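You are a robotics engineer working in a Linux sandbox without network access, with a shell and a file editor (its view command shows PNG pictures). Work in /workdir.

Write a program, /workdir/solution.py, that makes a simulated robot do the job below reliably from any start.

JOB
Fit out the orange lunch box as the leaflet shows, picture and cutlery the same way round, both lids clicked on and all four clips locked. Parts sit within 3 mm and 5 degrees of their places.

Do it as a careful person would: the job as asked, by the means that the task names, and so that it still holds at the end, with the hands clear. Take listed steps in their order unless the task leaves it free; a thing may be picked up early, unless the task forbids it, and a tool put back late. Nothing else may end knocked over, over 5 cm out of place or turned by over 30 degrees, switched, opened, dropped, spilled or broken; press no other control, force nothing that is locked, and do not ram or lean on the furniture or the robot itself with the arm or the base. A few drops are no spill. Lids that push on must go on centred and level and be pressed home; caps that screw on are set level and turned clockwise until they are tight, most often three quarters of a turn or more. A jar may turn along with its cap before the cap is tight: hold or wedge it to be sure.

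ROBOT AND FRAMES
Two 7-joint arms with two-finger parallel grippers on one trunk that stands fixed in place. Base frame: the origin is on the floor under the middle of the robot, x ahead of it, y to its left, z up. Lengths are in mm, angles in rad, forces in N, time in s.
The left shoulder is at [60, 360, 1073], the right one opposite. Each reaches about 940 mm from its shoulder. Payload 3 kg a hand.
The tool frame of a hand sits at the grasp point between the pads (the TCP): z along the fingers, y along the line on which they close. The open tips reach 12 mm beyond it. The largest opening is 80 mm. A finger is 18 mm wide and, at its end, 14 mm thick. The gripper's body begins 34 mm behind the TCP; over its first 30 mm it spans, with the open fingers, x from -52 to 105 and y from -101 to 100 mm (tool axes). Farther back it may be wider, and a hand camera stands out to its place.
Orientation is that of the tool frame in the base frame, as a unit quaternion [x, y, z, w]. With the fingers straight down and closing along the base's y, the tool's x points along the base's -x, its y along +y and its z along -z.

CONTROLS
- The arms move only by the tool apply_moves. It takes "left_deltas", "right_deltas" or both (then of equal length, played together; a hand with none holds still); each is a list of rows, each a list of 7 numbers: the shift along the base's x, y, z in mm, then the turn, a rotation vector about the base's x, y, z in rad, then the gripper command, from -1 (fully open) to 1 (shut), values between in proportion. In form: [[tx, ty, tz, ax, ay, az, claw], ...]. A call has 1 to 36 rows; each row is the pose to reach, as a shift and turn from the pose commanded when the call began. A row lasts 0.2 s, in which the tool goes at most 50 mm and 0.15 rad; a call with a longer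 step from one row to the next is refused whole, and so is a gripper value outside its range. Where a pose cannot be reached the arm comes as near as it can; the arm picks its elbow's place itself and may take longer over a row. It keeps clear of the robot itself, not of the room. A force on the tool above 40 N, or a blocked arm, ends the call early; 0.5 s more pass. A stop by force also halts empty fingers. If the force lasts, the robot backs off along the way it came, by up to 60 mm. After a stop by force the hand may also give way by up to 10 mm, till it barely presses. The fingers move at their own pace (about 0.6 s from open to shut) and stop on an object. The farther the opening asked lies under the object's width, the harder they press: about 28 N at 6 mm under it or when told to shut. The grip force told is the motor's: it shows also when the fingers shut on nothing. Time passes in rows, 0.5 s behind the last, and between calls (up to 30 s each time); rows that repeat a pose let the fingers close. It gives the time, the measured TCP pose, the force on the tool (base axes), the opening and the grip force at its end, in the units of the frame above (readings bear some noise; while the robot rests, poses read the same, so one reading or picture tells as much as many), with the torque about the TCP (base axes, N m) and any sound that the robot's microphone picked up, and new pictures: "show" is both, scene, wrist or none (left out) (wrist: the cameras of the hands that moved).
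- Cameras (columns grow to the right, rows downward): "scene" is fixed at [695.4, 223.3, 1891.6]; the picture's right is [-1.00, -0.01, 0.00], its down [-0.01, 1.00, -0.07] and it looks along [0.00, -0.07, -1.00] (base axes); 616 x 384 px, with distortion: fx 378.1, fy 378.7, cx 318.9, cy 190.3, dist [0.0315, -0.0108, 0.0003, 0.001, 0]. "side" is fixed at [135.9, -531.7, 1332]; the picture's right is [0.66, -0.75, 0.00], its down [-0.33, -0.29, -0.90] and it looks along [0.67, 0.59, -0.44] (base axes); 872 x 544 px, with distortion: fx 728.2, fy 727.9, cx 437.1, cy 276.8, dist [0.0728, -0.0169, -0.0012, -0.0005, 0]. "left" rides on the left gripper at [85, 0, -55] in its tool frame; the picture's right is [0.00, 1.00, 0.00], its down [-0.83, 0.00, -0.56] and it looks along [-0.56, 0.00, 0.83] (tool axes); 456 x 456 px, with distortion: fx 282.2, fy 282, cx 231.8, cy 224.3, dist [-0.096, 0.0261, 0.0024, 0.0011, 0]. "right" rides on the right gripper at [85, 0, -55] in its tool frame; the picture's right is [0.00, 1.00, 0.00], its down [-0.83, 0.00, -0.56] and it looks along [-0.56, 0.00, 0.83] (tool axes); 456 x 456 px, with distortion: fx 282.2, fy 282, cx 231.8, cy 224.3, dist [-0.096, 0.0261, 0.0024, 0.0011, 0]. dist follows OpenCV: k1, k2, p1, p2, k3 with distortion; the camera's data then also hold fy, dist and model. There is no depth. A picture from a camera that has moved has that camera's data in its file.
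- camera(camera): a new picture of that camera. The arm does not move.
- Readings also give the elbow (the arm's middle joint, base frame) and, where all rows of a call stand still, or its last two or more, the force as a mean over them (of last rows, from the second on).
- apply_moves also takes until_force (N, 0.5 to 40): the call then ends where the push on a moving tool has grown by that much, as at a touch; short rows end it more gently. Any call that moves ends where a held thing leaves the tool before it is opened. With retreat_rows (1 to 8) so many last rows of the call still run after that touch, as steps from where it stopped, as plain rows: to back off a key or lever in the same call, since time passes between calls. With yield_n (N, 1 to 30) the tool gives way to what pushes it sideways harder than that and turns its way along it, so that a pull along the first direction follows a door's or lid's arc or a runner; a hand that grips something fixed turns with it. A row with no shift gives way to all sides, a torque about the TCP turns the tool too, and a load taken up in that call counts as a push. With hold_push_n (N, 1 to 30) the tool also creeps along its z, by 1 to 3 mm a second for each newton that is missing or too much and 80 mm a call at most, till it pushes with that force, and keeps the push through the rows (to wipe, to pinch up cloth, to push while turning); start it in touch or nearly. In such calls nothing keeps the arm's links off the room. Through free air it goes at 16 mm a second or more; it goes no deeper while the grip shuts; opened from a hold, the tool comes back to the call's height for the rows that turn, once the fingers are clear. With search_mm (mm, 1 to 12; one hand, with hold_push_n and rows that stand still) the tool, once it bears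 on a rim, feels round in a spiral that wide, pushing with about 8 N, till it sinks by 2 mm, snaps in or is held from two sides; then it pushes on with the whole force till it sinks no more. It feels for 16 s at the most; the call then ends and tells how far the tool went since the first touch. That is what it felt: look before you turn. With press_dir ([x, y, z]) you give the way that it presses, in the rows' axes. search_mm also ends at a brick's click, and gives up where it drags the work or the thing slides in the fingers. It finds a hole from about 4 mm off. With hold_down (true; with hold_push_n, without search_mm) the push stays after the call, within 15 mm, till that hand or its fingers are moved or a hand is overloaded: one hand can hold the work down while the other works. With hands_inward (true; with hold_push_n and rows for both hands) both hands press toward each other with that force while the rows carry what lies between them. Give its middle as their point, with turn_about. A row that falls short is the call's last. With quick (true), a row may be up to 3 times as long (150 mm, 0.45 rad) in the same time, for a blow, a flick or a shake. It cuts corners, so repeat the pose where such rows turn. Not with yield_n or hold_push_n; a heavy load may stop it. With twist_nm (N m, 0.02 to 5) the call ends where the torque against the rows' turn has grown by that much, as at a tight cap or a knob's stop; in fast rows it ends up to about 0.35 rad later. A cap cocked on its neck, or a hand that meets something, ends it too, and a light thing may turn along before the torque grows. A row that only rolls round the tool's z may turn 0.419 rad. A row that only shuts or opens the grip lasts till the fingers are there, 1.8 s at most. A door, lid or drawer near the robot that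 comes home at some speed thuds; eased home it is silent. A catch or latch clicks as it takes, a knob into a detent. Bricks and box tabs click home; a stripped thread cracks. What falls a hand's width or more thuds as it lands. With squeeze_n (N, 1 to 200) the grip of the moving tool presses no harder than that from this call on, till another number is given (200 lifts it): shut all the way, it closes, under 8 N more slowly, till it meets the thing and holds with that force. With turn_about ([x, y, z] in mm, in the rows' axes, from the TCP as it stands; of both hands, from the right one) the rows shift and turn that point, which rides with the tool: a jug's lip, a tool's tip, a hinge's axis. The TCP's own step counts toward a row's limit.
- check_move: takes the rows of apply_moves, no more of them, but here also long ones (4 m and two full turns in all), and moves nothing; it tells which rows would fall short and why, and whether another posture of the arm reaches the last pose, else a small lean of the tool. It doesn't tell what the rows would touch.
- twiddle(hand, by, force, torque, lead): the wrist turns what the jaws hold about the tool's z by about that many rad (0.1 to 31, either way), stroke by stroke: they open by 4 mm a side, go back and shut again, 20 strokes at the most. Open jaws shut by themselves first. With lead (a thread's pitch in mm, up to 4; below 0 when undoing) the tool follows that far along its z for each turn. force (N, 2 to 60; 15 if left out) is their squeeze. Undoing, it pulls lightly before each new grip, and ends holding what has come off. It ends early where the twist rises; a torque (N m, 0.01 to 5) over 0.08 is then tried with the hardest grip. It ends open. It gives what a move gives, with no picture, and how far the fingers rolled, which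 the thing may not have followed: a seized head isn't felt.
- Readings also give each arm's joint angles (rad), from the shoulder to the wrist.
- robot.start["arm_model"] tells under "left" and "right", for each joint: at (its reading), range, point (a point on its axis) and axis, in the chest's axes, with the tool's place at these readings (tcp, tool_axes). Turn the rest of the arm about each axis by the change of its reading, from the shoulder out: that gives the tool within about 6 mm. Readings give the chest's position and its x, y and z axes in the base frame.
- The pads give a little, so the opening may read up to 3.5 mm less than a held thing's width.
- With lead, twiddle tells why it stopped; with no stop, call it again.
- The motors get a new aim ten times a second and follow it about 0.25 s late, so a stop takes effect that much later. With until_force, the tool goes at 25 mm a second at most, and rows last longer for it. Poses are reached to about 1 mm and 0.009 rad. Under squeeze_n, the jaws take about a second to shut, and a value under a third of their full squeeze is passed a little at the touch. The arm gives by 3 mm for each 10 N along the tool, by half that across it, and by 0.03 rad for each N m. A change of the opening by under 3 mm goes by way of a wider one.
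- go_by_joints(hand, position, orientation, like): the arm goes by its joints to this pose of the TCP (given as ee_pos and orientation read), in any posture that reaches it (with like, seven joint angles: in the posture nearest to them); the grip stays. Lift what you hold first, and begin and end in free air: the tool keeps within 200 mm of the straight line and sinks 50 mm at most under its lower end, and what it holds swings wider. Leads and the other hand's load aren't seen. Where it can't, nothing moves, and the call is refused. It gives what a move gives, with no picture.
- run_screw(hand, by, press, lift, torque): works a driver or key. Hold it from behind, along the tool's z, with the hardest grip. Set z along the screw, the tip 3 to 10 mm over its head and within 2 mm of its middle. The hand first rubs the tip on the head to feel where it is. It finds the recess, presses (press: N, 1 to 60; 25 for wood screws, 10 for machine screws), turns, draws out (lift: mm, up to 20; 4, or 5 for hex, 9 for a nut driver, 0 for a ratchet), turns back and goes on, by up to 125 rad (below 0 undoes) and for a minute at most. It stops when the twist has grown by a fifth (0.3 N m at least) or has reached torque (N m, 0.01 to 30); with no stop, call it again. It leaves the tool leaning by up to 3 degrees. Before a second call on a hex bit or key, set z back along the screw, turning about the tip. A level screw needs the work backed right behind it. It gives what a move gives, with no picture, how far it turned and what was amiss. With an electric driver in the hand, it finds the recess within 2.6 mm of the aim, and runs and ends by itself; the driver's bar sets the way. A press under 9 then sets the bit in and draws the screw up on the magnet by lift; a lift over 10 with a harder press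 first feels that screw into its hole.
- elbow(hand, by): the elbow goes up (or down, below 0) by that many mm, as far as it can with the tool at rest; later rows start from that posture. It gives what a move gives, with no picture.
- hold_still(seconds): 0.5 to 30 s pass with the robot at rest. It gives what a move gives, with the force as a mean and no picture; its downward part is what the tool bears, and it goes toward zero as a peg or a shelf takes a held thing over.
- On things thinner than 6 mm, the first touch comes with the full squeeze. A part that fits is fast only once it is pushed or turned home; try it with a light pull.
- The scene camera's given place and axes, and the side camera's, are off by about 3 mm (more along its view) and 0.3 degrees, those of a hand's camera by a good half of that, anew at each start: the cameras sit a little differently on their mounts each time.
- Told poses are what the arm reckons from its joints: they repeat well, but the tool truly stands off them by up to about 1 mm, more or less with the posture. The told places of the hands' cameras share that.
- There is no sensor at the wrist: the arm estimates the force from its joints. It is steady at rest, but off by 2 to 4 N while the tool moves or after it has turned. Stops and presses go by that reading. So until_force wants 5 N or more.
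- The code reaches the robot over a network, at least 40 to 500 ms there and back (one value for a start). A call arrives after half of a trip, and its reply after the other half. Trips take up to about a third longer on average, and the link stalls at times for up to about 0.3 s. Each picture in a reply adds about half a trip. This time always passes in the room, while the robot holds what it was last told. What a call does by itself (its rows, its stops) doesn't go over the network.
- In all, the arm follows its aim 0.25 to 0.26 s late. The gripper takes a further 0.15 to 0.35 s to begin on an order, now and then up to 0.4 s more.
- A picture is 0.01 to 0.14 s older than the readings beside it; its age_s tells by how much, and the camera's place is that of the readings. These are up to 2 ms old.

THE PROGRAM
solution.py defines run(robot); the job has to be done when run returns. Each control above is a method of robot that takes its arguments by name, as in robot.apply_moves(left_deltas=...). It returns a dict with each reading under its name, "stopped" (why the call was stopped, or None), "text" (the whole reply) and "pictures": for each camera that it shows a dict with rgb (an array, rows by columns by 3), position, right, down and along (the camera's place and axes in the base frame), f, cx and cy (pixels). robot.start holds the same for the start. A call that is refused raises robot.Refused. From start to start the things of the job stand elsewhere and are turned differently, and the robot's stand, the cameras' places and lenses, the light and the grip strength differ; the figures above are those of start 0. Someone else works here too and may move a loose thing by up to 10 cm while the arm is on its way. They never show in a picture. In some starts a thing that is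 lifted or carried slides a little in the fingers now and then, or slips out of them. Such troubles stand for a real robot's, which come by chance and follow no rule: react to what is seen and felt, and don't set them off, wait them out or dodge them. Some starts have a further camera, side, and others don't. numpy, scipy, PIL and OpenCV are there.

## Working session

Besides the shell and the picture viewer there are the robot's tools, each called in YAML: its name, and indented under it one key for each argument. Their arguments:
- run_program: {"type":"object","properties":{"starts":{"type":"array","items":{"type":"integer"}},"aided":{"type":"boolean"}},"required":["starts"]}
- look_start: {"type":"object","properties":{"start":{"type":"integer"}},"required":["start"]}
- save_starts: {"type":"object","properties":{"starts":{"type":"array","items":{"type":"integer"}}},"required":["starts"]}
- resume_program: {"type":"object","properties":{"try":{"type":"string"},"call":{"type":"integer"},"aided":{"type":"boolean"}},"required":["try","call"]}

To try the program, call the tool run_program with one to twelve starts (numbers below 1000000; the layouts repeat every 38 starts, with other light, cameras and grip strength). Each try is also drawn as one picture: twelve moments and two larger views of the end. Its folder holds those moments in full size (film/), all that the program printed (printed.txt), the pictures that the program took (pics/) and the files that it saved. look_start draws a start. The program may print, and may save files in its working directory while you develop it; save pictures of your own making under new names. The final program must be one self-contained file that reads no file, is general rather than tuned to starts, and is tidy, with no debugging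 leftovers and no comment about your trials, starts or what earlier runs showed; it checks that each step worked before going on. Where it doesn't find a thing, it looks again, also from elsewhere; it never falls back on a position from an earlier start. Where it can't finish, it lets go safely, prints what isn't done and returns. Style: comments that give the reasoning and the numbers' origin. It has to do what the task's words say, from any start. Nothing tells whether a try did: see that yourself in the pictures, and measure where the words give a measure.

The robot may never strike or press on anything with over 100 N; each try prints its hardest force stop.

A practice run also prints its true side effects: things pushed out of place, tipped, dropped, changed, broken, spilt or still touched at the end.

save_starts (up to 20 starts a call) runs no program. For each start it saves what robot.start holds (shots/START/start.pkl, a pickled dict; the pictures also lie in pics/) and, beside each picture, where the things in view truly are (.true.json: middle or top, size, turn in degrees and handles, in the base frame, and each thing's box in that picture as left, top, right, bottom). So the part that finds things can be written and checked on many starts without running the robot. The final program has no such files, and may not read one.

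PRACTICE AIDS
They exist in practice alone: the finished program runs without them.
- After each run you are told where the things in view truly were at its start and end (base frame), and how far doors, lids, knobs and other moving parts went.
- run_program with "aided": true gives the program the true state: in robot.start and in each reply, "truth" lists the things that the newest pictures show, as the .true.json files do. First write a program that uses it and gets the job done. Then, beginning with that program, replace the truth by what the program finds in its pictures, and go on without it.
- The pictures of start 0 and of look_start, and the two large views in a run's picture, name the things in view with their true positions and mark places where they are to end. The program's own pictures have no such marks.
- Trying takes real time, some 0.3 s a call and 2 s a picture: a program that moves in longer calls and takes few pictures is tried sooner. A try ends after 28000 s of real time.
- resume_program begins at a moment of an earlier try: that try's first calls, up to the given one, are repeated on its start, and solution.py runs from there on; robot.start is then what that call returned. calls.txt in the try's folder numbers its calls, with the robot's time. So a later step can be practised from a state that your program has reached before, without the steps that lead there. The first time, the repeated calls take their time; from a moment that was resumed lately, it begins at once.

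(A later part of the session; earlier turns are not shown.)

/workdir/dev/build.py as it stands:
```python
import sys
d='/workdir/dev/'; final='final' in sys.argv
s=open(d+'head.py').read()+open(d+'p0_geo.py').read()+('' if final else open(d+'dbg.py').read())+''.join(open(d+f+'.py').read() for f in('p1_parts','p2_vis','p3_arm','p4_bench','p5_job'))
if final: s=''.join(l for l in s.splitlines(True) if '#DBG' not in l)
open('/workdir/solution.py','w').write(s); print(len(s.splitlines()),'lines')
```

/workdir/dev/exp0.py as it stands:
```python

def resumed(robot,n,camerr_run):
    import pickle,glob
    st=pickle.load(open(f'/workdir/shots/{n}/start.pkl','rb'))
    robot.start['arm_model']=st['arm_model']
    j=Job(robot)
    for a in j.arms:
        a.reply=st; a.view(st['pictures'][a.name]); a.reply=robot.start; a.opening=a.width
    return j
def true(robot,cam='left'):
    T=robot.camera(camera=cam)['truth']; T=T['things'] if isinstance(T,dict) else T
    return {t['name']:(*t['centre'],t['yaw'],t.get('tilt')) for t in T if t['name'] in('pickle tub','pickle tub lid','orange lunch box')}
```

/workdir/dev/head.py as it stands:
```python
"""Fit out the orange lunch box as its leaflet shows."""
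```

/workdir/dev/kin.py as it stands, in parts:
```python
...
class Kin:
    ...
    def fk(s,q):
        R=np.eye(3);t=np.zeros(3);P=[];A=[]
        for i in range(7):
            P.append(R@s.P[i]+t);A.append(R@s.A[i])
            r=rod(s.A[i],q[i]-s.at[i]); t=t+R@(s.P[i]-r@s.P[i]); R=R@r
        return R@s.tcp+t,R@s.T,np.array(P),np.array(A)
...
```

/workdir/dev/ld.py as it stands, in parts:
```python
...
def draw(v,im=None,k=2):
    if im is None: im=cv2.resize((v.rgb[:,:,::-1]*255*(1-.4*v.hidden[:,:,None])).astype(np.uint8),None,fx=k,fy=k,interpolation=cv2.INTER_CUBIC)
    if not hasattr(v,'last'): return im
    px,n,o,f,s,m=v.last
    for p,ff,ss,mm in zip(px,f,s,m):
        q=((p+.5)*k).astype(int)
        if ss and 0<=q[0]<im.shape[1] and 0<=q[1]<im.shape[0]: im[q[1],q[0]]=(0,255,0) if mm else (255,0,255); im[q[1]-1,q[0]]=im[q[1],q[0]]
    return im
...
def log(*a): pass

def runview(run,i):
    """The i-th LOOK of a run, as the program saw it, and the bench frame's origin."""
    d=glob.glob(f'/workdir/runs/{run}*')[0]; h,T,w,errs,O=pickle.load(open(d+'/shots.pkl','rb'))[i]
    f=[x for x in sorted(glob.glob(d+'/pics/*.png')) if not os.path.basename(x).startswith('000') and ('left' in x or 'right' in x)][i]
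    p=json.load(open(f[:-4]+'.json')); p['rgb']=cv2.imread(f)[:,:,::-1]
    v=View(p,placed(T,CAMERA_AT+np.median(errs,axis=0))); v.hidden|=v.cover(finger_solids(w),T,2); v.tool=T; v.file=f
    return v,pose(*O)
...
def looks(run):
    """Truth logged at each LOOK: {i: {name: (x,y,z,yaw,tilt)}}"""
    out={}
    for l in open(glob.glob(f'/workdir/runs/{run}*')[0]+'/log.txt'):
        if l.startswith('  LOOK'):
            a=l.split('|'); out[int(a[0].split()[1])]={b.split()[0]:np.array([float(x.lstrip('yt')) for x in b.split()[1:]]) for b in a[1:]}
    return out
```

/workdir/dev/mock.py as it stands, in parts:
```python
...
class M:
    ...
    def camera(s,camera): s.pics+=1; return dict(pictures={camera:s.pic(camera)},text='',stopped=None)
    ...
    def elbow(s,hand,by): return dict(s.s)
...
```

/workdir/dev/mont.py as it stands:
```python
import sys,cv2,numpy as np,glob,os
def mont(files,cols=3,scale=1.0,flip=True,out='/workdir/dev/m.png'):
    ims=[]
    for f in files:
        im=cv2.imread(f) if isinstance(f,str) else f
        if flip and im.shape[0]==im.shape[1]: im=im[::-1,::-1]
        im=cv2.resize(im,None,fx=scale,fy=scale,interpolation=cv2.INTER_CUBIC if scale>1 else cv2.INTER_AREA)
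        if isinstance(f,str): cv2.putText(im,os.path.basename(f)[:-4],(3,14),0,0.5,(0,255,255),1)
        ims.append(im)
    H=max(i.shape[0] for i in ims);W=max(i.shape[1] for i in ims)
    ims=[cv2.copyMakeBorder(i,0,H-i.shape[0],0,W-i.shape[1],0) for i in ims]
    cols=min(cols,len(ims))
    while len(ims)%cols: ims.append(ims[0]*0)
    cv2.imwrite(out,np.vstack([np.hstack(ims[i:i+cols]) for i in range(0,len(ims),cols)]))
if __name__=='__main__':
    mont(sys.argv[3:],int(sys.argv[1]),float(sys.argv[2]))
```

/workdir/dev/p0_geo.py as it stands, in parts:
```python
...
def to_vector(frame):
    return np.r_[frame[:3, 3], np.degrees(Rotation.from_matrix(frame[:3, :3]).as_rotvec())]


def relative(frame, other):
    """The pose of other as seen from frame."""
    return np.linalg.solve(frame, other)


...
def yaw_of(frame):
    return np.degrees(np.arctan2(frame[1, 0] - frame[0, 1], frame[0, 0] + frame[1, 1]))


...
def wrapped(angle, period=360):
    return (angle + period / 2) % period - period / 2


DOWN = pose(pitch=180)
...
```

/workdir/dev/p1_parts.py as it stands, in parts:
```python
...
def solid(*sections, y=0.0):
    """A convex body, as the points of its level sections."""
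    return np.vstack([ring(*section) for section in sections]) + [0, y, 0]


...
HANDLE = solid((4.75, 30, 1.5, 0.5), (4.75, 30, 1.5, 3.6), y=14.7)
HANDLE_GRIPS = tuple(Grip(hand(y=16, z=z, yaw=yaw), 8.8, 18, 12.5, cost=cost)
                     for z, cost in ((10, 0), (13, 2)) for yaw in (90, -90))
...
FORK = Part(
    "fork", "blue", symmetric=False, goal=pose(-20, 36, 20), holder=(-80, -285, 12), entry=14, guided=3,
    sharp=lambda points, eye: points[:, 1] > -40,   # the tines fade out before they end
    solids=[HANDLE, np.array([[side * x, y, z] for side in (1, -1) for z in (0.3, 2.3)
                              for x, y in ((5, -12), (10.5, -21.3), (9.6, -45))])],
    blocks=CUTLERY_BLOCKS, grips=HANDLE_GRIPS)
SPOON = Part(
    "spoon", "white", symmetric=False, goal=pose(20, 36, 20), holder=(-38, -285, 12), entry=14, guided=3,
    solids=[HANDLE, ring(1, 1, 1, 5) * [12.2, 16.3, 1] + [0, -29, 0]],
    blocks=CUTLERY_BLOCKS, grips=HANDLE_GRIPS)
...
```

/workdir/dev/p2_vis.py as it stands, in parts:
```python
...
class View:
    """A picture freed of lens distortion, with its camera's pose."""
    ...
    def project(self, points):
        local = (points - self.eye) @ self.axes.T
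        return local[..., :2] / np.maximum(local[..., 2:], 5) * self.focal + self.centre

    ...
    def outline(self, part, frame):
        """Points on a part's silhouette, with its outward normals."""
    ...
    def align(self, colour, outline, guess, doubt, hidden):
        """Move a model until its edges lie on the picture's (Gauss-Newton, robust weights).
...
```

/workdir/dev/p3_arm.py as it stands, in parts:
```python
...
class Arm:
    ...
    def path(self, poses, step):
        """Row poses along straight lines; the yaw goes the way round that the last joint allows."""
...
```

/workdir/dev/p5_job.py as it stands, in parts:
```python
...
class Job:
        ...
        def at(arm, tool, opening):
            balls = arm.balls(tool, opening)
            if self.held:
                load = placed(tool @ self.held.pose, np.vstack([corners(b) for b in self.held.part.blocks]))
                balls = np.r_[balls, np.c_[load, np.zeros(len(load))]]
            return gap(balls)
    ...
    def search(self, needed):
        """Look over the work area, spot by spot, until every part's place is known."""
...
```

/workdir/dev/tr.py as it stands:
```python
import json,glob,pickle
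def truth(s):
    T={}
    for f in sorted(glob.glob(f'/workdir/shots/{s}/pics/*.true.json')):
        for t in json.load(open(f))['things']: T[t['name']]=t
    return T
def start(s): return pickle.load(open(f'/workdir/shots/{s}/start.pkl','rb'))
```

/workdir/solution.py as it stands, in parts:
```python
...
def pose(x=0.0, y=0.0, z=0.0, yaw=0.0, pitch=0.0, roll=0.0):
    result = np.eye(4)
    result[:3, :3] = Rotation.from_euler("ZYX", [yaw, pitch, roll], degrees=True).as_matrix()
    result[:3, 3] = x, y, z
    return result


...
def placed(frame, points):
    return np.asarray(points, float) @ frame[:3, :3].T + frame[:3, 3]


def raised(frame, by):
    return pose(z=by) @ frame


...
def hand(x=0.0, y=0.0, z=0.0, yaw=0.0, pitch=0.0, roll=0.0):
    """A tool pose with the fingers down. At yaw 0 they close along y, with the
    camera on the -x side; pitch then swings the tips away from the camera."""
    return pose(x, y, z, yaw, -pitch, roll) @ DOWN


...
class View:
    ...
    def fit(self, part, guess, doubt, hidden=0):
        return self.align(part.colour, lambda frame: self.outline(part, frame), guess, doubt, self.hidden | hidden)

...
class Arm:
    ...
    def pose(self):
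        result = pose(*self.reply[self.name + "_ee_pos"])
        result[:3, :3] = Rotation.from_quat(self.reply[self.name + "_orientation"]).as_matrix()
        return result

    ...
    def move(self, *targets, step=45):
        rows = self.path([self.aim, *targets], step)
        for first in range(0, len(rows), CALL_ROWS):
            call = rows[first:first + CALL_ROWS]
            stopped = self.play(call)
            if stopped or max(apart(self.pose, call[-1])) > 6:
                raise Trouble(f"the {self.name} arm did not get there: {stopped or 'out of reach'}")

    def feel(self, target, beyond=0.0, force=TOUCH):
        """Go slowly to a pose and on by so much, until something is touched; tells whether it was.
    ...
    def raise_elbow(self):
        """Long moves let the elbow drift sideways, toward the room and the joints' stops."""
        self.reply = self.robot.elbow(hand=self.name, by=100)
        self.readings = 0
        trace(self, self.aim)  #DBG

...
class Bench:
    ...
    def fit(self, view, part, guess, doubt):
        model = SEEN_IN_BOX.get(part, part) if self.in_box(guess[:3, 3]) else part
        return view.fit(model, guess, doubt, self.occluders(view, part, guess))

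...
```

```bash
cd /workdir/dev; cat > t.py <<'E'
from ld import *
ims=[]
for run,i in (('032_start44',14),('032_start48',14)):
    v,B=runview(run,i); T=v.tool
    hang=HANDLE_GRIPS[1].hang
    for doubt in ((0.3, 1, 1, 1, 0.4, 1), (2, 1, 4, 3, 6, 2)):
        F,m,s=v.align('blue',lambda at:v.outline(FORK,at@hang),T,doubt,v.hidden); print(m,s,to_vector(relative(T,F)))
        ims.append(draw(v,k=3)[450:1250,550:950])
cv2.imwrite('m.png',np.hstack(ims))
E
python3 t.py
```

```text
0.86684326305299 0.43558282208588955 [ 0.49 -0.11  1.33  0.1  -0.34  0.06]
0.9538654138241713 0.4171779141104294 [ 3.25 -0.05 -1.29  0.43  1.57  0.06]
0.8663926437246876 0.44025157232704404 [ 0.43 -0.1   1.25  0.02 -0.23 -0.07]
0.9535317844048604 0.42857142857142855 [ 3.29 -0.05 -1.44  0.21  1.72 -0.03]
```

View /workdir/dev/m.png

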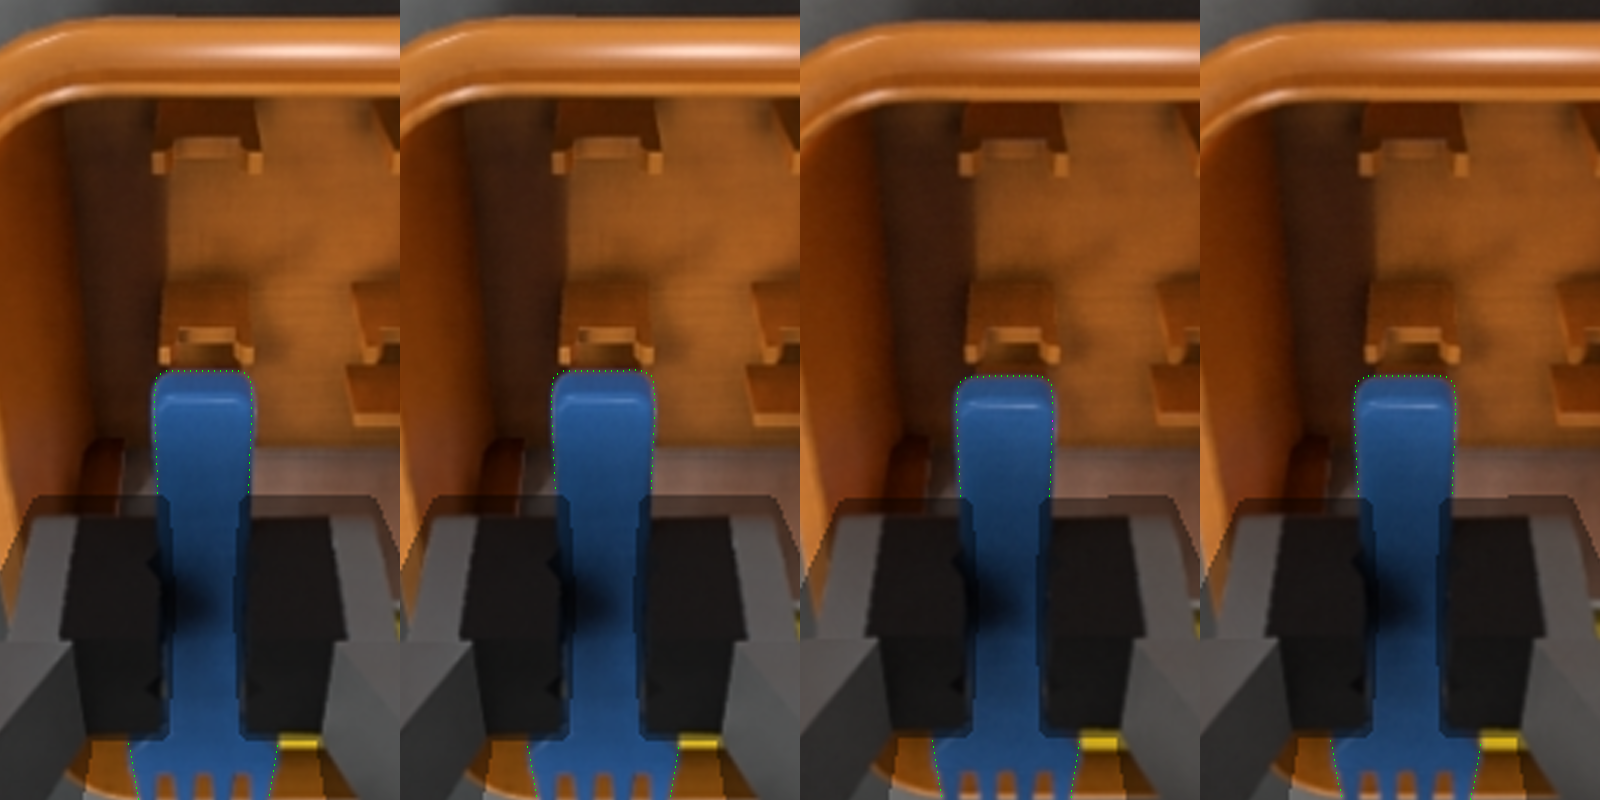

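```bash
cd /workdir/dev; cat >> ld.py <<'E'

def followed(pattern,runs='0[23]*'):
    """(run, look index, line) for each LOOK followed by a log line that matches."""
    out=[]
    for d in sorted(glob.glob(f'/workdir/runs/{runs}')):
        if not os.path.exists(d+'/shots.pkl') or not os.path.exists(d+'/log.txt'): continue
        i=None
        for l in open(d+'/log.txt'):
            if l.startswith('  LOOK'): i=int(l.split()[1])
            elif re.search(pattern,l) and i is not None: out.append((os.path.basename(d),i,l.strip())); i=None
    return out
E
cat > t.py <<'E'
from ld import *
for part in (FORK,SPOON):
    V=[]
    for run,i,l in followed('in hand '+part.name,'03*'):
        v,B=runview(run,i)
        if abs(wrapped(yaw_of(v.tool@DOWN)+90))<10 and abs(v.tool[2,3]-B[2,3]-100)<1.5: V.append(v)
    print(part.name,len(V))
    hang=HANDLE_GRIPS[1].hang
    for name,H in (('old',HANDLE),('a',solid((5,30,1.5,.5),(5,30,1.5,3.5),y=15)),('b',solid((4.3,29.3,1,0),(5,30,1.5,1),(5,30,1.5,3),(4.3,29.3,1,4),y=15)),('c',solid((5,30,1.5,0),(5,30,1.5,3.6),y=15)),('d',solid((4.9,30,1.5,0),(4.9,30,1.5,3.6),y=15))):
        P=replace(part,solids=[H,part.solids[1]]); R=[]
        for v in V:
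            r=[]
            for doubt in ((0.3, 1, 1, 1, 0.4, 1), (2, 1, 4, 3, 6, 2)):
                F,m,s=v.align(P.colour,lambda at:v.outline(P,at@hang),v.tool,doubt,v.hidden); r+=[m,*to_vector(relative(v.tool,F))[[0,2,4]]]
            R.append(r)
        print(name,np.mean(R,0),np.std(R,0))
E
python3 t.py
```

```text
fork 7
old [ 0.88  0.38  0.95 -0.2   0.95  2.96 -1.42  1.55] [0.02 0.1  0.57 0.12 0.   0.4  0.36 0.23]
a [ 0.94  0.21  0.85 -0.14  0.94  0.47  0.57 -0.18] [0.   0.14 0.52 0.1  0.   0.37 0.39 0.2 ]
b [ 0.93  0.31  1.   -0.18  0.94  0.96  0.36  0.  ] [0.   0.13 0.53 0.1  0.   0.4  0.39 0.19]
c [ 0.94  0.08  0.57 -0.03  0.94  0.13  0.53 -0.02] [0.01 0.13 0.53 0.09 0.   0.36 0.41 0.2 ]
d [ 0.94  0.21  0.42  0.02  0.94  1.02 -0.29  0.71] [0.   0.12 0.54 0.09 0.01 0.36 0.39 0.23]
spoon 5
old [ 0.89  0.34  0.18 -0.76  0.9   1.75 -1.11 -0.09] [0.03 0.05 0.22 0.11 0.04 0.42 0.24 0.22]
a [ 0.91  0.18  0.11 -0.63  0.91  0.08  0.26 -0.77] [0.04 0.07 0.2  0.11 0.04 0.31 0.24 0.18]
b [ 0.91  0.28  0.19 -0.74  0.92  0.5   0.08 -0.75] [0.03 0.07 0.19 0.11 0.03 0.34 0.23 0.18]
c [ 0.9   0.06 -0.11 -0.38  0.91 -0.23  0.2  -0.58] [0.04 0.06 0.21 0.11 0.03 0.35 0.26 0.2 ]
d [ 0.9   0.14 -0.19 -0.33  0.9   0.38 -0.4  -0.24] [0.04 0.07 0.19 0.12 0.04 0.39 0.26 0.21]
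```

```bash
cd /workdir/dev; cat > t.py <<'E'
from ld import *
for part,key in ((FORK,'fork'),(SPOON,'spoon')):
    V={'holder':[],'box':[]}
    for run,i,l in followed('measure '+part.name,'03*'):
        v,B=runview(run,i); T=looks(run)[i]
        if key not in T: continue
        t=T[key]; inbox=t[2]>788
        V['box' if inbox else 'holder'].append((v,pose(t[0],t[1],769+(20 if inbox else 12),t[3])))
    for where,vs in V.items():
      for name,H in (('old',HANDLE),('a',solid((5,30,1.5,.5),(5,30,1.5,3.5),y=15)),('c',solid((5,30,1.5,0),(5,30,1.5,3.6),y=15))):
        P=replace(part,solids=[H,part.solids[1]]); R=[]
        if where=='box' and part is FORK: P=replace(P, solids=[points[points[:, 2] > 2] for points in P.solids])
        for v,G in vs:
            F,m,s=v.fit(P,G,(3,3,.6,.1,.1,3)); R.append([m,*to_vector(relative(G,F))[[0,1,2,5]]])
        print(key,where,len(vs),name,np.mean(R,0),np.std(R,0))
E
python3 t.py
cat > exp.py <<'E'
def run(robot):
    print(robot.start['text'])
    r=robot.camera(camera='scene')
    try: robot.camera(camera='side')
    except Exception as e: print(e)
    r=robot.elbow(hand='right',by=100); print(r['text'])
    r=robot.camera(camera='scene')
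    r=robot.elbow(hand='right',by=100); print(r['text'])
    r=robot.elbow(hand='right',by=10); print(r['text'])
E
python3 build.py; cat exp0.py exp.py >> ../solution.py
```

```text
fork holder 5 old [ 0.91  0.2  -1.    0.33 -0.07] [0.02 0.34 0.38 0.1  0.1 ]
fork holder 5 a [ 0.92  0.2  -1.49 -0.07 -0.07] [0.03 0.34 0.42 0.14 0.1 ]
fork holder 5 c [ 0.91  0.2  -1.66 -0.1  -0.07] [0.03 0.34 0.41 0.14 0.1 ]
fork box 14 old [ 0.97 -0.11 -0.41  0.1   0.01] [0.01 0.44 0.66 0.14 0.36]
fork box 14 a [ 0.97 -0.03 -0.57 -0.14  0.  ] [0.01 0.44 0.67 0.12 0.37]
fork box 14 c [ 0.97 -0.05 -0.59 -0.14  0.03] [0.01 0.44 0.66 0.12 0.36]
spoon holder 5 old [ 0.97  0.05  0.02  0.29 -0.09] [0.01 0.25 0.28 0.19 0.09]
spoon holder 5 a [ 0.98  0.06 -0.41 -0.07 -0.09] [0.   0.24 0.31 0.22 0.1 ]
spoon holder 5 c [ 0.98  0.06 -0.53 -0.15 -0.09] [0.   0.24 0.27 0.18 0.1 ]
spoon box 5 old [ 0.92  0.18 -0.46  0.06 -0.83] [0.01 0.51 0.25 0.07 0.13]
spoon box 5 a [ 0.87  0.25 -0.55 -0.04 -0.86] [0.02 0.39 0.24 0.06 0.48]
spoon box 5 c [ 0.83  0.29 -0.56 -0.03 -0.99] [0.02 0.34 0.24 0.07 0.69]
1291 lines
```

resume_program:
  try: "032_start46"
  call: 58
  aided: true

```text
start 46: the program ran to its end; ended at 121 s after 6 calls; force stops 0; side effects: none; picture: runs/033_start46/film.png
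truly, at the start (base frame, mm): lunch box divider middle [630.0, 25.0, 791.0], turned -90.0 degrees; pickle tub middle [646.0, -275.0, 776.0], turned -68.0 degrees; small spoon middle [597.0, -100.0, 784.0], turned -90.0 degrees; small fork middle [555.0, -100.0, 783.0], turned -90.0 degrees; pickle tub lid middle [761.0, -191.0, 766.0], turned -104.0 degrees; balloon lunch box lid middle [625.0, 435.0, 799.0], turned -90.0 degrees; purple lunch box left end clip middle [645.0, -430.0, 932.0], turned to -0.0 degrees (shut 0.0, open 110.0); orange lunch box middle [635.0, 185.0, 794.0], turned -90.0 degrees; orange lunch box right end clip middle [625.0, 322.0, 805.0], turned to 110.0 degrees (shut 0.0, open 110.0); lunch box work board middle [615.0, 185.0, 779.0], turned -90.0 degrees; purple lunch box near side clip middle [586.0, -533.0, 932.0], turned to -0.0 degrees (shut 0.0, open 110.0); orange lunch box near side clip middle [550.0, 435.0, 805.0], turned to 110.0 degrees (shut 0.0, open 110.0); purple lunch box lid middle [650.0, -530.0, 941.0], turned -87.0 degrees; purple lunch box middle [650.0, -530.0, 915.0], turned -87.0 degrees; lunch box leaflet middle [829.0, 199.0, 893.0], turned -90.0 degrees; orange lunch box far side clip middle [700.0, 435.0, 805.0], turned to 110.0 degrees (shut 0.0, open 110.0)
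truly, at the end (base frame, mm): lunch box divider middle [636.0, 167.0, 794.0], turned -90.0 degrees; pickle tub middle [634.0, 130.0, 788.0], turned 91.0 degrees; small spoon middle [597.0, -100.0, 784.0], turned -90.0 degrees; small fork middle [555.0, -100.0, 783.0], turned -90.0 degrees; pickle tub lid middle [761.0, -191.0, 766.0], turned -104.0 degrees; balloon lunch box lid middle [625.0, 435.0, 799.0], turned -90.0 degrees; wrapped steel spoon middle [888.0, -154.0, 764.0], turned -127.0 degrees; polythene bag middle [865.0, -301.0, 773.0], its own corners [[868.0, -221.0, 785.0], [919.0, -333.0, 774.0], [880.0, -374.0, 760.0], [906.0, -258.0, 772.0]], 53% lying open; green bottle header middle [993.0, -197.0, 761.0], its own corners [[957.0, -154.0, 760.0], [976.0, -250.0, 760.0], [1029.0, -240.0, 760.0], [1010.0, -144.0, 760.0]], 100% lying open; small spoon label middle [960.0, -59.0, 761.0], its own corners [[953.0, -26.0, 760.0], [926.0, -62.0, 760.0], [966.0, -92.0, 760.0], [993.0, -56.0, 760.0]], 100% lying open; orange lunch box near side clip middle [550.0, 435.0, 805.0], turned to 110.0 degrees (shut 0.0, open 110.0); fridge bottle middle [1057.0, -281.0, 798.0], turned -79.0 degrees; purple lunch box left end clip middle [645.0, -430.0, 932.0], turned to -0.0 degrees (shut 0.0, open 110.0); orange lunch box left end clip middle [625.0, 548.0, 805.0], turned to 110.0 degrees (shut 0.0, open 110.0); orange lunch box right end clip middle [625.0, 322.0, 805.0], turned to 110.0 degrees (shut 0.0, open 110.0); white basket handle middle [1009.0, -425.0, 897.0], turned to -0.0 degrees (shut 0.0, open 180.0)
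truly, parts that move: purple lunch box left end clip turns from 0 (shut) to 110 (open) degrees: -0 at the start, -0 to -0 on the way, -0 at the end; orange lunch box right end clip turns from 0 (shut) to 110 (open) degrees: 110 at the start, 110 to 110 on the way, 110 at the end; purple lunch box near side clip turns from 0 (shut) to 110 (open) degrees: -0 at the start, -0 to -0 on the way, -0 at the end; orange lunch box near side clip turns from 0 (shut) to 110 (open) degrees: 110 at the start, 110 to 110 on the way, 110 at the end; orange lunch box far side clip turns from 0 (shut) to 110 (open) degrees: 110 at the start, 110 to 110 on the way, 110 at the end; purple lunch box far side clip turns from 0 (shut) to 110 (open) degrees: -0 at the start, -0 to -0 on the way, -0 at the end; orange lunch box left end clip turns from 0 (shut) to 110 (open) degrees: 110 at the start, 110 to 110 on the way, 110 at the end; pink lunch box near side clip turns from 0 (shut) to 110 (open) degrees: -0 at the start, -0 to -0 on the way, -0 at the end
 (right hand): the arm was blocked; the commanded pose is now the measured one
t: 118.5
left_ee_pos: [380.2, 450.6, 1002.6]
left_orientation: [0.001, 1.0, 0.0, 0.003]
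left_ft_force: [-0.6, -0.1, -0.8]
left_ft_torque: [0.12, 0.06, -0.16]
left_grip_width: 80.0
left_gripper_force: 0.1
left_joint angles: [-0.211, -0.599, -0.068, 2.831, -0.047, 0.904, -0.243]
left_elbow: [-49.0, 342.0, 1380.1]
right_ee_pos: [759.2, -187.6, 804.0]
right_orientation: [-0.616, 0.788, 0.002, -0.002]
right_ft_force: [-1.7, 1.2, 1.6]
right_ft_torque: [-0.02, -0.21, -0.01]
right_grip_width: 79.8
right_gripper_force: 0.0
right_joint angles: [-0.002, 0.906, 0.311, 1.435, -0.325, 0.855, -0.915]
right_elbow: [357.0, -335.1, 1206.0]
right hand out of reach, approached as far as the arm can: row 1
the right forearm leant on something, up to 5 N
chest position: [0.1, 0.4, 1073.0]
chest axes: [[1.0, 0.0, 0.0], [0.0, 1.0, -0.0001], [0.0, 0.0001, 1.0]]
stops so far: 1
t: 120.2
left_ee_pos: [380.2, 450.6, 1002.7]
left_orientation: [0.001, 1.0, 0.0, 0.003]
left_ft_force: [-0.2, -0.5, 0.3]
left_ft_torque: [-0.05, 0.14, -0.06]
left_grip_width: 80.0
left_gripper_force: 0.1
left_joint angles: [-0.211, -0.599, -0.068, 2.831, -0.047, 0.904, -0.243]
left_elbow: [-49.0, 342.0, 1380.1]
right_ee_pos: [759.3, -187.6, 804.9]
right_orientation: [-0.616, 0.788, 0.001, -0.002]
right_ft_force: [-1.3, 1.3, 1.4]
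right_ft_torque: [-0.03, -0.13, 0.01]
right_grip_width: 79.8
right_gripper_force: 0.1
right_joint angles: [0.164, 0.878, 0.099, 1.443, -0.101, 0.831, -1.031]
right_elbow: [349.8, -304.1, 1212.1]
right hand out of reach, approached as far as the arm can: row 1
chest position: [0.1, 0.4, 1073.0]
chest axes: [[1.0, 0.0, 0.0], [0.0, 1.0, -0.0001], [0.0, 0.0001, 1.0]]
stops so far: 1
t: 121.3
left_ee_pos: [380.2, 450.4, 1002.7]
left_orientation: [0.001, 1.0, 0.0, 0.003]
left_ft_force: [-0.3, -0.2, 0.2]
left_ft_torque: [0.0, 0.14, -0.11]
left_grip_width: 80.0
left_gripper_force: 0.0
left_joint angles: [-0.211, -0.599, -0.068, 2.831, -0.047, 0.904, -0.243]
left_elbow: [-49.0, 342.0, 1380.1]
right_ee_pos: [759.3, -187.8, 804.8]
right_orientation: [-0.616, 0.788, 0.001, -0.002]
right_ft_force: [-1.3, 0.3, -0.2]
right_ft_torque: [0.06, -0.12, 0.03]
right_grip_width: 79.8
right_gripper_force: 0.0
right_joint angles: [0.162, 0.878, 0.099, 1.443, -0.103, 0.831, -1.031]
right_elbow: [349.8, -304.1, 1212.1]
chest position: [0.1, 0.3, 1073.0]
chest axes: [[1.0, 0.0, 0.0], [0.0, 1.0, 0.0], [0.0, 0.0, 1.0]]
stops so far: 1
```

```bash
cd /workdir/dev; ls ../runs/033_start46/pics | tail -5; python3 -c "
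import cv2,glob,numpy as np
fs=sorted(glob.glob('../runs/033_start46/pics/*.png')); fs=[f for f in fs if 'scene' in f or 'side' in f][-3:]
print(fs)
ims=[cv2.resize(cv2.imread(f),(872,544)) for f in fs][:2]
cv2.imwrite('m.png',np.hstack(ims))"
```

```text
077_scene.png
078_side.json
078_side.png
080_scene.json
080_scene.png
['../runs/033_start46/pics/077_scene.png', '../runs/033_start46/pics/078_side.png', '../runs/033_start46/pics/080_scene.png']
```

View /workdir/dev/m.png

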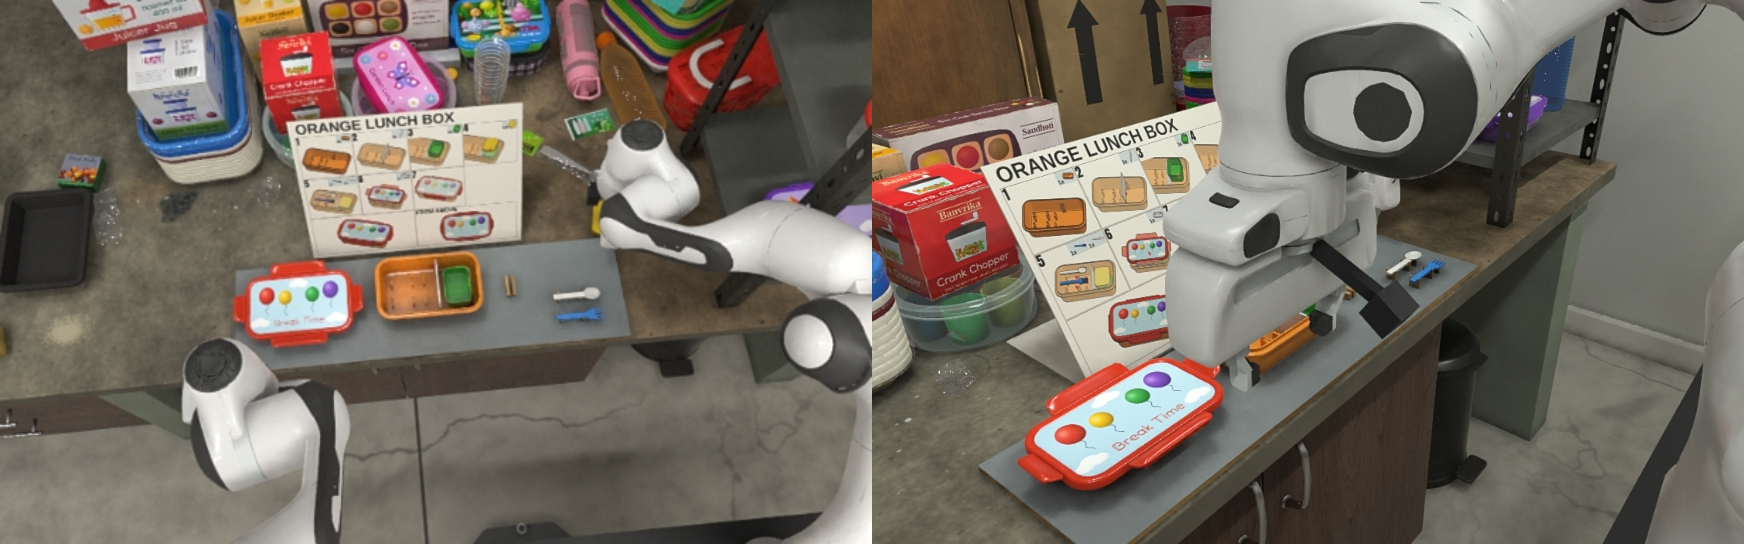

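```bash
cd /workdir/dev; cat > t.py <<'E'
from ld import *
from kin import *
f='../runs/033_start46/pics/077_scene.png'
p=json.load(open(f[:-4]+'.json')); p['rgb']=cv2.imread(f)[:,:,::-1]; v=View(p)
k=5; im=cv2.resize((v.rgb[:,:,::-1]*255).astype(np.uint8),None,fx=k,fy=k,interpolation=cv2.INTER_CUBIC)
def line(a,b,c): cv2.line(im,*[tuple(((v.project(np.array(q,float))+.5)*k).astype(int).tolist()) for q in (a,b)],c,1)
B=np.array([635,185,769])
line(B+[-80,-560,-9],B+[-80,-560,700],(0,255,255)); line(B+[-80,-560,-9],B+[300,-560,-9],(0,255,255)); line(B+[-80,-560,-9],B+[-80,-800,-9],(0,255,255))
K=Kin(start(8),'right'); x,T,P,A=K.fk([-0.002, 0.906, 0.311, 1.435, -0.325, 0.855, -0.915]); print(x,P,A,sep='\n')
for a,b in zip(P,P[1:]): line(a,b,(0,0,255))
line(P[4]-A[4]*384,P[4]+A[4]*384,(255,0,0))
cv2.imwrite('m.png',im[300:1600,2000:3280])
print(start(8)['arm_model']['right'])
E
python3 t.py
```

```text
[ 759.56 -188.02  804.56]
[[  60.1  -360.1  1073.  ]
 [  60.1  -360.1  1073.  ]
 [ 308.85 -360.66 1267.91]
 [ 357.31 -335.46 1206.15]
 [ 679.63 -223.14 1011.86]
 [ 679.63 -223.14 1011.86]
 [ 759.91 -187.97  904.56]]
[[ 0.    0.    1.  ]
 [ 0.    1.    0.  ]
 [ 0.79 -0.    0.62]
 [-0.19  0.95  0.24]
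 [ 0.69  0.3  -0.66]
 [-0.4   0.92  0.  ]
 [-0.   -0.   -1.  ]]
{'at': [0.2412, -0.46845, 0.10716, 2.53335, 0.05515, 1.07512, 0.31067], 'range': [[-2.86234, 2.86234], [-1.72788, 1.72788], [-2.86234, 2.86234], [0.10472, 3.03687], [-2.86234, 2.86234], [-0.57596, 3.12414], [-3.64774, 2.07694]], 'point': [[60.0, -360.0, 0.0], [60.0, -360.0, 0.0], [-78.5, -394.1, 282.0], [-9.6, -368.0, 319.0], [347.9, -248.5, 208.7], [347.9, -248.5, 208.7], [431.7, -221.6, 101.7]], 'axis': [[0.0, 0.0, 1.0], [-0.2388, 0.9711, 0.0], [-0.4384, -0.1078, 0.8923], [-0.3301, 0.9427, -0.0483], [0.8374, 0.2689, -0.4758], [-0.3056, 0.9522, 0.0002], [-0.0003, 0.0001, -1.0]], 'slides': [False, False, False, False, False, False, False], 'tcp': [431.7, -221.6, 1.7], 'tool_axes': [[-1.0, 0.0001, 0.0003], [0.0001, 1.0, 0.0001], [-0.0003, 0.0001, -1.0]]}
```

View /workdir/dev/m.png

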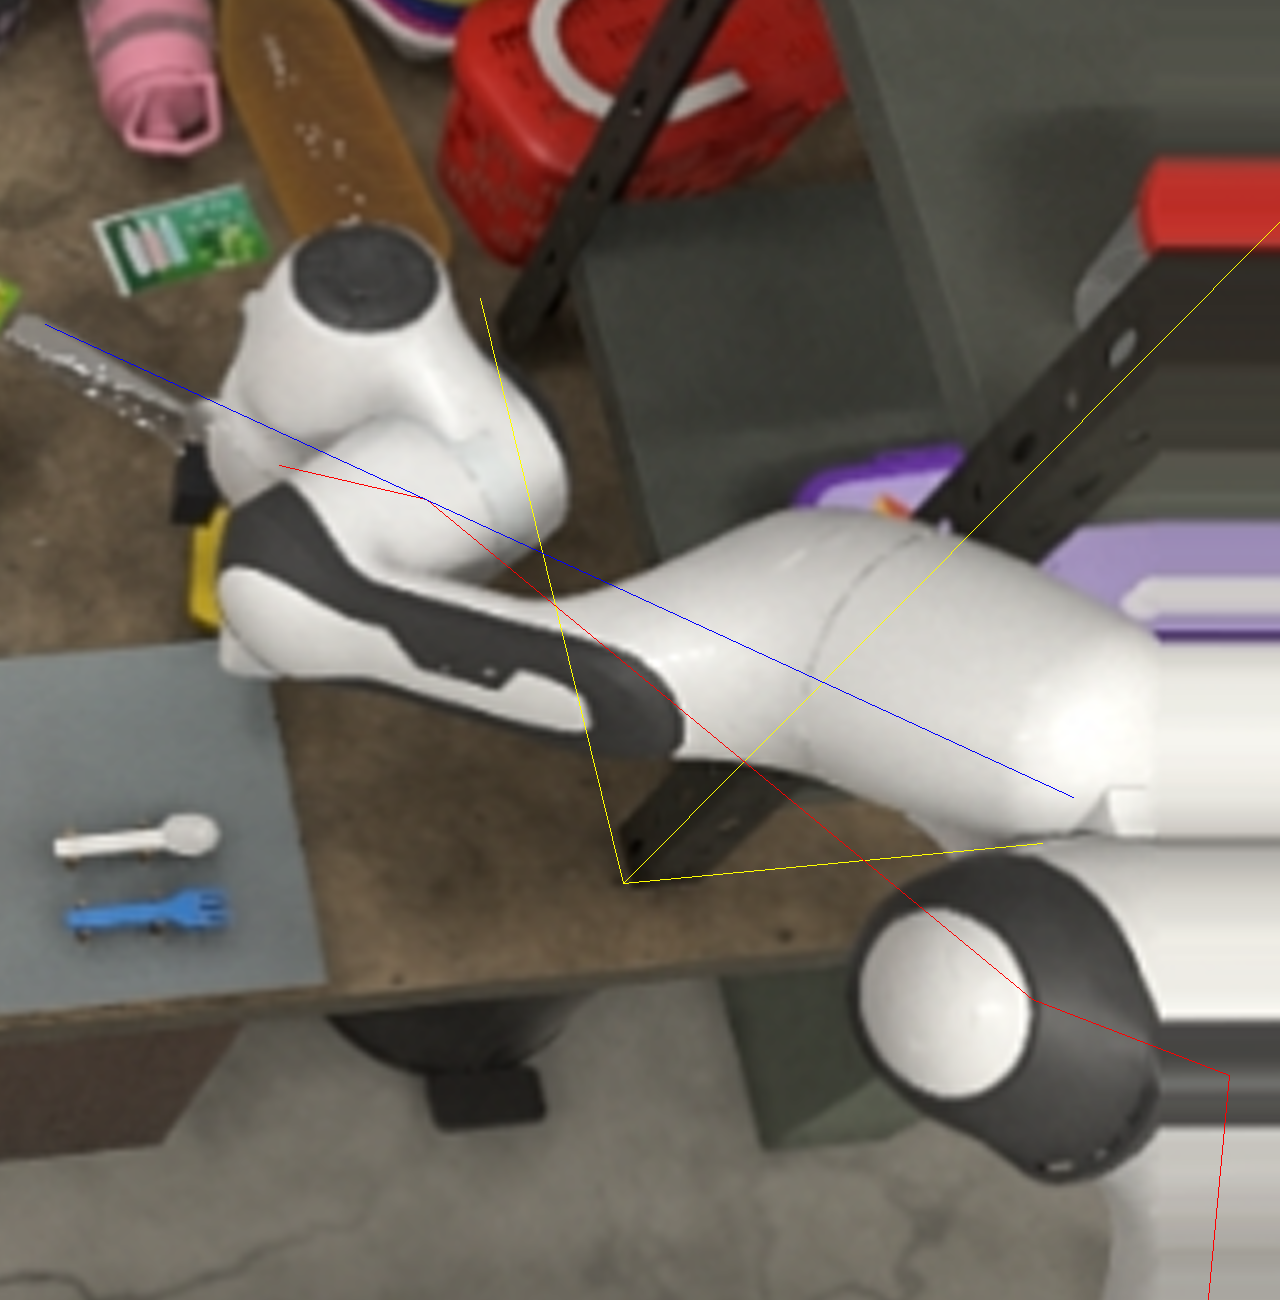

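```bash
cd /workdir/dev; cat >> t.py <<'E'
for z in range(800,1400,100):
    q=((v.project(np.array([555,-375,z],float))+.5)*k).astype(int); cv2.circle(im,tuple(q.tolist()),4,(0,255,255),-1); cv2.putText(im,str(z),tuple((q+8).tolist()),0,.6,(0,255,255))
for t in range(0,385,48):
    w=P[4]-A[4]*t; q=((v.project(w)+.5)*k).astype(int); cv2.circle(im,tuple(q.tolist()),4,(255,0,0),-1); cv2.putText(im,str(w.astype(int)),tuple((q+8).tolist()),0,.5,(255,0,0))
cv2.imwrite('m.png',cv2.resize(im[500:1400,2200:3280],None,fx=.8,fy=.8)); print(p['position'],p['along'])
E
python3 t.py | tail -1
cat > exp.py <<'E'
def run(robot):
    j=resumed(robot,8,''); a=j.arm=j.arms[1]; ORIGIN[:]=(635,185,769); B=pose(635,185,769)
    a.raise_elbow(); a.opening=0
    a.move(raised(a.aim,100), B@hand(-150,-300,150,0), B@hand(-250,-480,200,0))
    for z in (80,200,300,370,400,430):
        T=lambda x,y: B@hand(x,y,z,0,70)
        a.move(T(-200,-480),T(-70,-480),step=20); print(z,a.reply['stopped'])
        t=a.feel(T(-70,-560)); print(z,t,placed(np.linalg.inv(B),a.pose[:3,3]))
        a.move(T(-70,-480),T(-200,-480),step=20)
E
python3 build.py; cat exp0.py exp.py >> ../solution.py
```

```text
[126.5, 187.8, 2147.0] [0.3725, -0.037, -0.9273]
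1291 lines
```

View /workdir/dev/m.png

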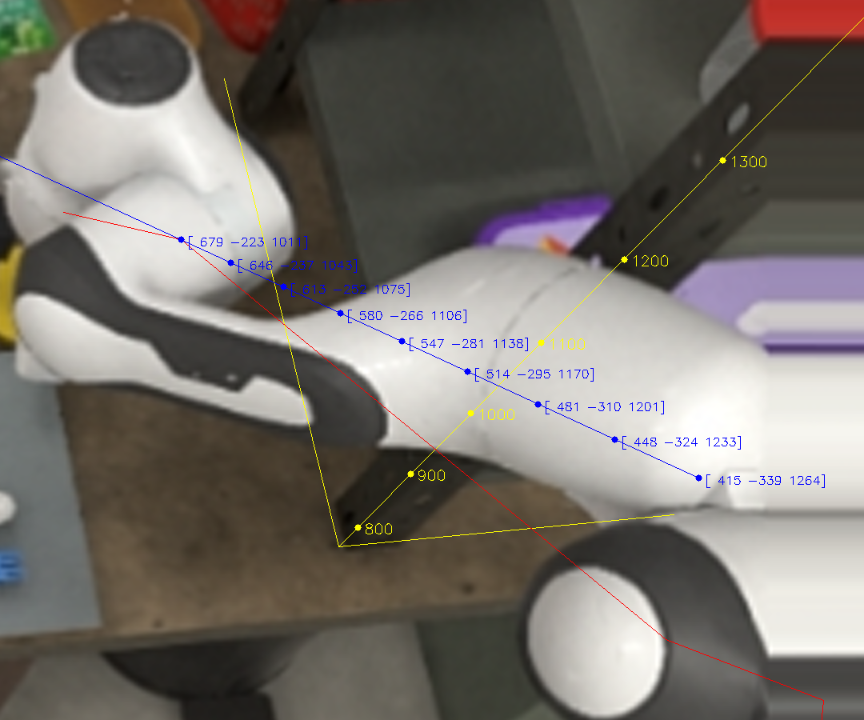

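resume_program:
  try: "032_start46"
  call: 58

```text
start 46: the program crashed; ended at 128 s after 3 calls; force stops 0; side effects: none; picture: runs/034_start46/film.png
truly, at the start (base frame, mm): lunch box divider middle [630.0, 25.0, 791.0], turned -90.0 degrees; pickle tub middle [646.0, -275.0, 776.0], turned -68.0 degrees; small spoon middle [597.0, -100.0, 784.0], turned -90.0 degrees; small fork middle [555.0, -100.0, 783.0], turned -90.0 degrees; pickle tub lid middle [761.0, -191.0, 766.0], turned -104.0 degrees; balloon lunch box lid middle [625.0, 435.0, 799.0], turned -90.0 degrees; purple lunch box left end clip middle [645.0, -430.0, 932.0], turned to -0.0 degrees (shut 0.0, open 110.0); orange lunch box middle [635.0, 185.0, 794.0], turned -90.0 degrees; orange lunch box right end clip middle [625.0, 322.0, 805.0], turned to 110.0 degrees (shut 0.0, open 110.0); lunch box work board middle [615.0, 185.0, 779.0], turned -90.0 degrees; purple lunch box near side clip middle [586.0, -533.0, 932.0], turned to -0.0 degrees (shut 0.0, open 110.0); orange lunch box near side clip middle [550.0, 435.0, 805.0], turned to 110.0 degrees (shut 0.0, open 110.0); purple lunch box lid middle [650.0, -530.0, 941.0], turned -87.0 degrees; purple lunch box middle [650.0, -530.0, 915.0], turned -87.0 degrees; lunch box leaflet middle [829.0, 199.0, 893.0], turned -90.0 degrees; orange lunch box far side clip middle [700.0, 435.0, 805.0], turned to 110.0 degrees (shut 0.0, open 110.0)
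truly, at the end (base frame, mm): lunch box divider middle [636.0, 167.0, 794.0], turned -90.0 degrees; pickle tub middle [634.0, 130.0, 788.0], turned 91.0 degrees; small spoon middle [597.0, -100.0, 784.0], turned -90.0 degrees; small fork middle [555.0, -100.0, 783.0], turned -90.0 degrees; pickle tub lid middle [761.0, -191.0, 766.0], turned -104.0 degrees; balloon lunch box lid middle [625.0, 435.0, 799.0], turned -90.0 degrees; orange lunch box near side clip middle [550.0, 435.0, 805.0], turned to 110.0 degrees (shut 0.0, open 110.0); purple lunch box left end clip middle [645.0, -430.0, 932.0], turned to -0.0 degrees (shut 0.0, open 110.0); purple lunch box near side clip middle [586.0, -533.0, 932.0], turned to -0.0 degrees (shut 0.0, open 110.0); purple lunch box middle [650.0, -530.0, 915.0], turned -87.0 degrees; orange lunch box left end clip middle [625.0, 548.0, 805.0], turned to 110.0 degrees (shut 0.0, open 110.0); purple lunch box lid middle [650.0, -530.0, 941.0], turned -87.0 degrees; orange lunch box right end clip middle [625.0, 322.0, 805.0], turned to 110.0 degrees (shut 0.0, open 110.0); purple lunch box far side clip middle [714.0, -527.0, 932.0], turned to -0.0 degrees (shut 0.0, open 110.0); orange lunch box far side clip middle [700.0, 435.0, 805.0], turned to 110.0 degrees (shut 0.0, open 110.0); lunch box work board middle [615.0, 185.0, 779.0], turned -90.0 degrees
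truly, parts that move: purple lunch box left end clip turns from 0 (shut) to 110 (open) degrees: -0 at the start, -0 to -0 on the way, -0 at the end; orange lunch box right end clip turns from 0 (shut) to 110 (open) degrees: 110 at the start, 110 to 110 on the way, 110 at the end; purple lunch box near side clip turns from 0 (shut) to 110 (open) degrees: -0 at the start, -0 to -0 on the way, -0 at the end; orange lunch box near side clip turns from 0 (shut) to 110 (open) degrees: 110 at the start, 110 to 110 on the way, 110 at the end; orange lunch box far side clip turns from 0 (shut) to 110 (open) degrees: 110 at the start, 110 to 110 on the way, 110 at the end; orange lunch box left end clip turns from 0 (shut) to 110 (open) degrees: 110 at the start, 110 to 110 on the way, 110 at the end; white basket handle turns from 0 (shut) to 180 (open) degrees: -0 at the start, -0 to -0 on the way, -0 at the end; purple lunch box far side clip turns from 0 (shut) to 110 (open) degrees: -0 at the start, -0 to -0 on the way, -0 at the end
Traceback (most recent call last):
  File "solution.py", line 1310, in run
    a.move(T(-200,-480),T(-70,-480),step=20); print(z,a.reply['stopped'])
    ~~~~~~^^^^^^^^^^^^^^^^^^^^^^^^^^^^^^^^^^
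  File "solution.py", line 610, in move
    raise Trouble(f"the {self.name} arm did not get there: {stopped or 'out of reach'}")
<run_path>.Trouble: the right arm did not get there: out of reach
```

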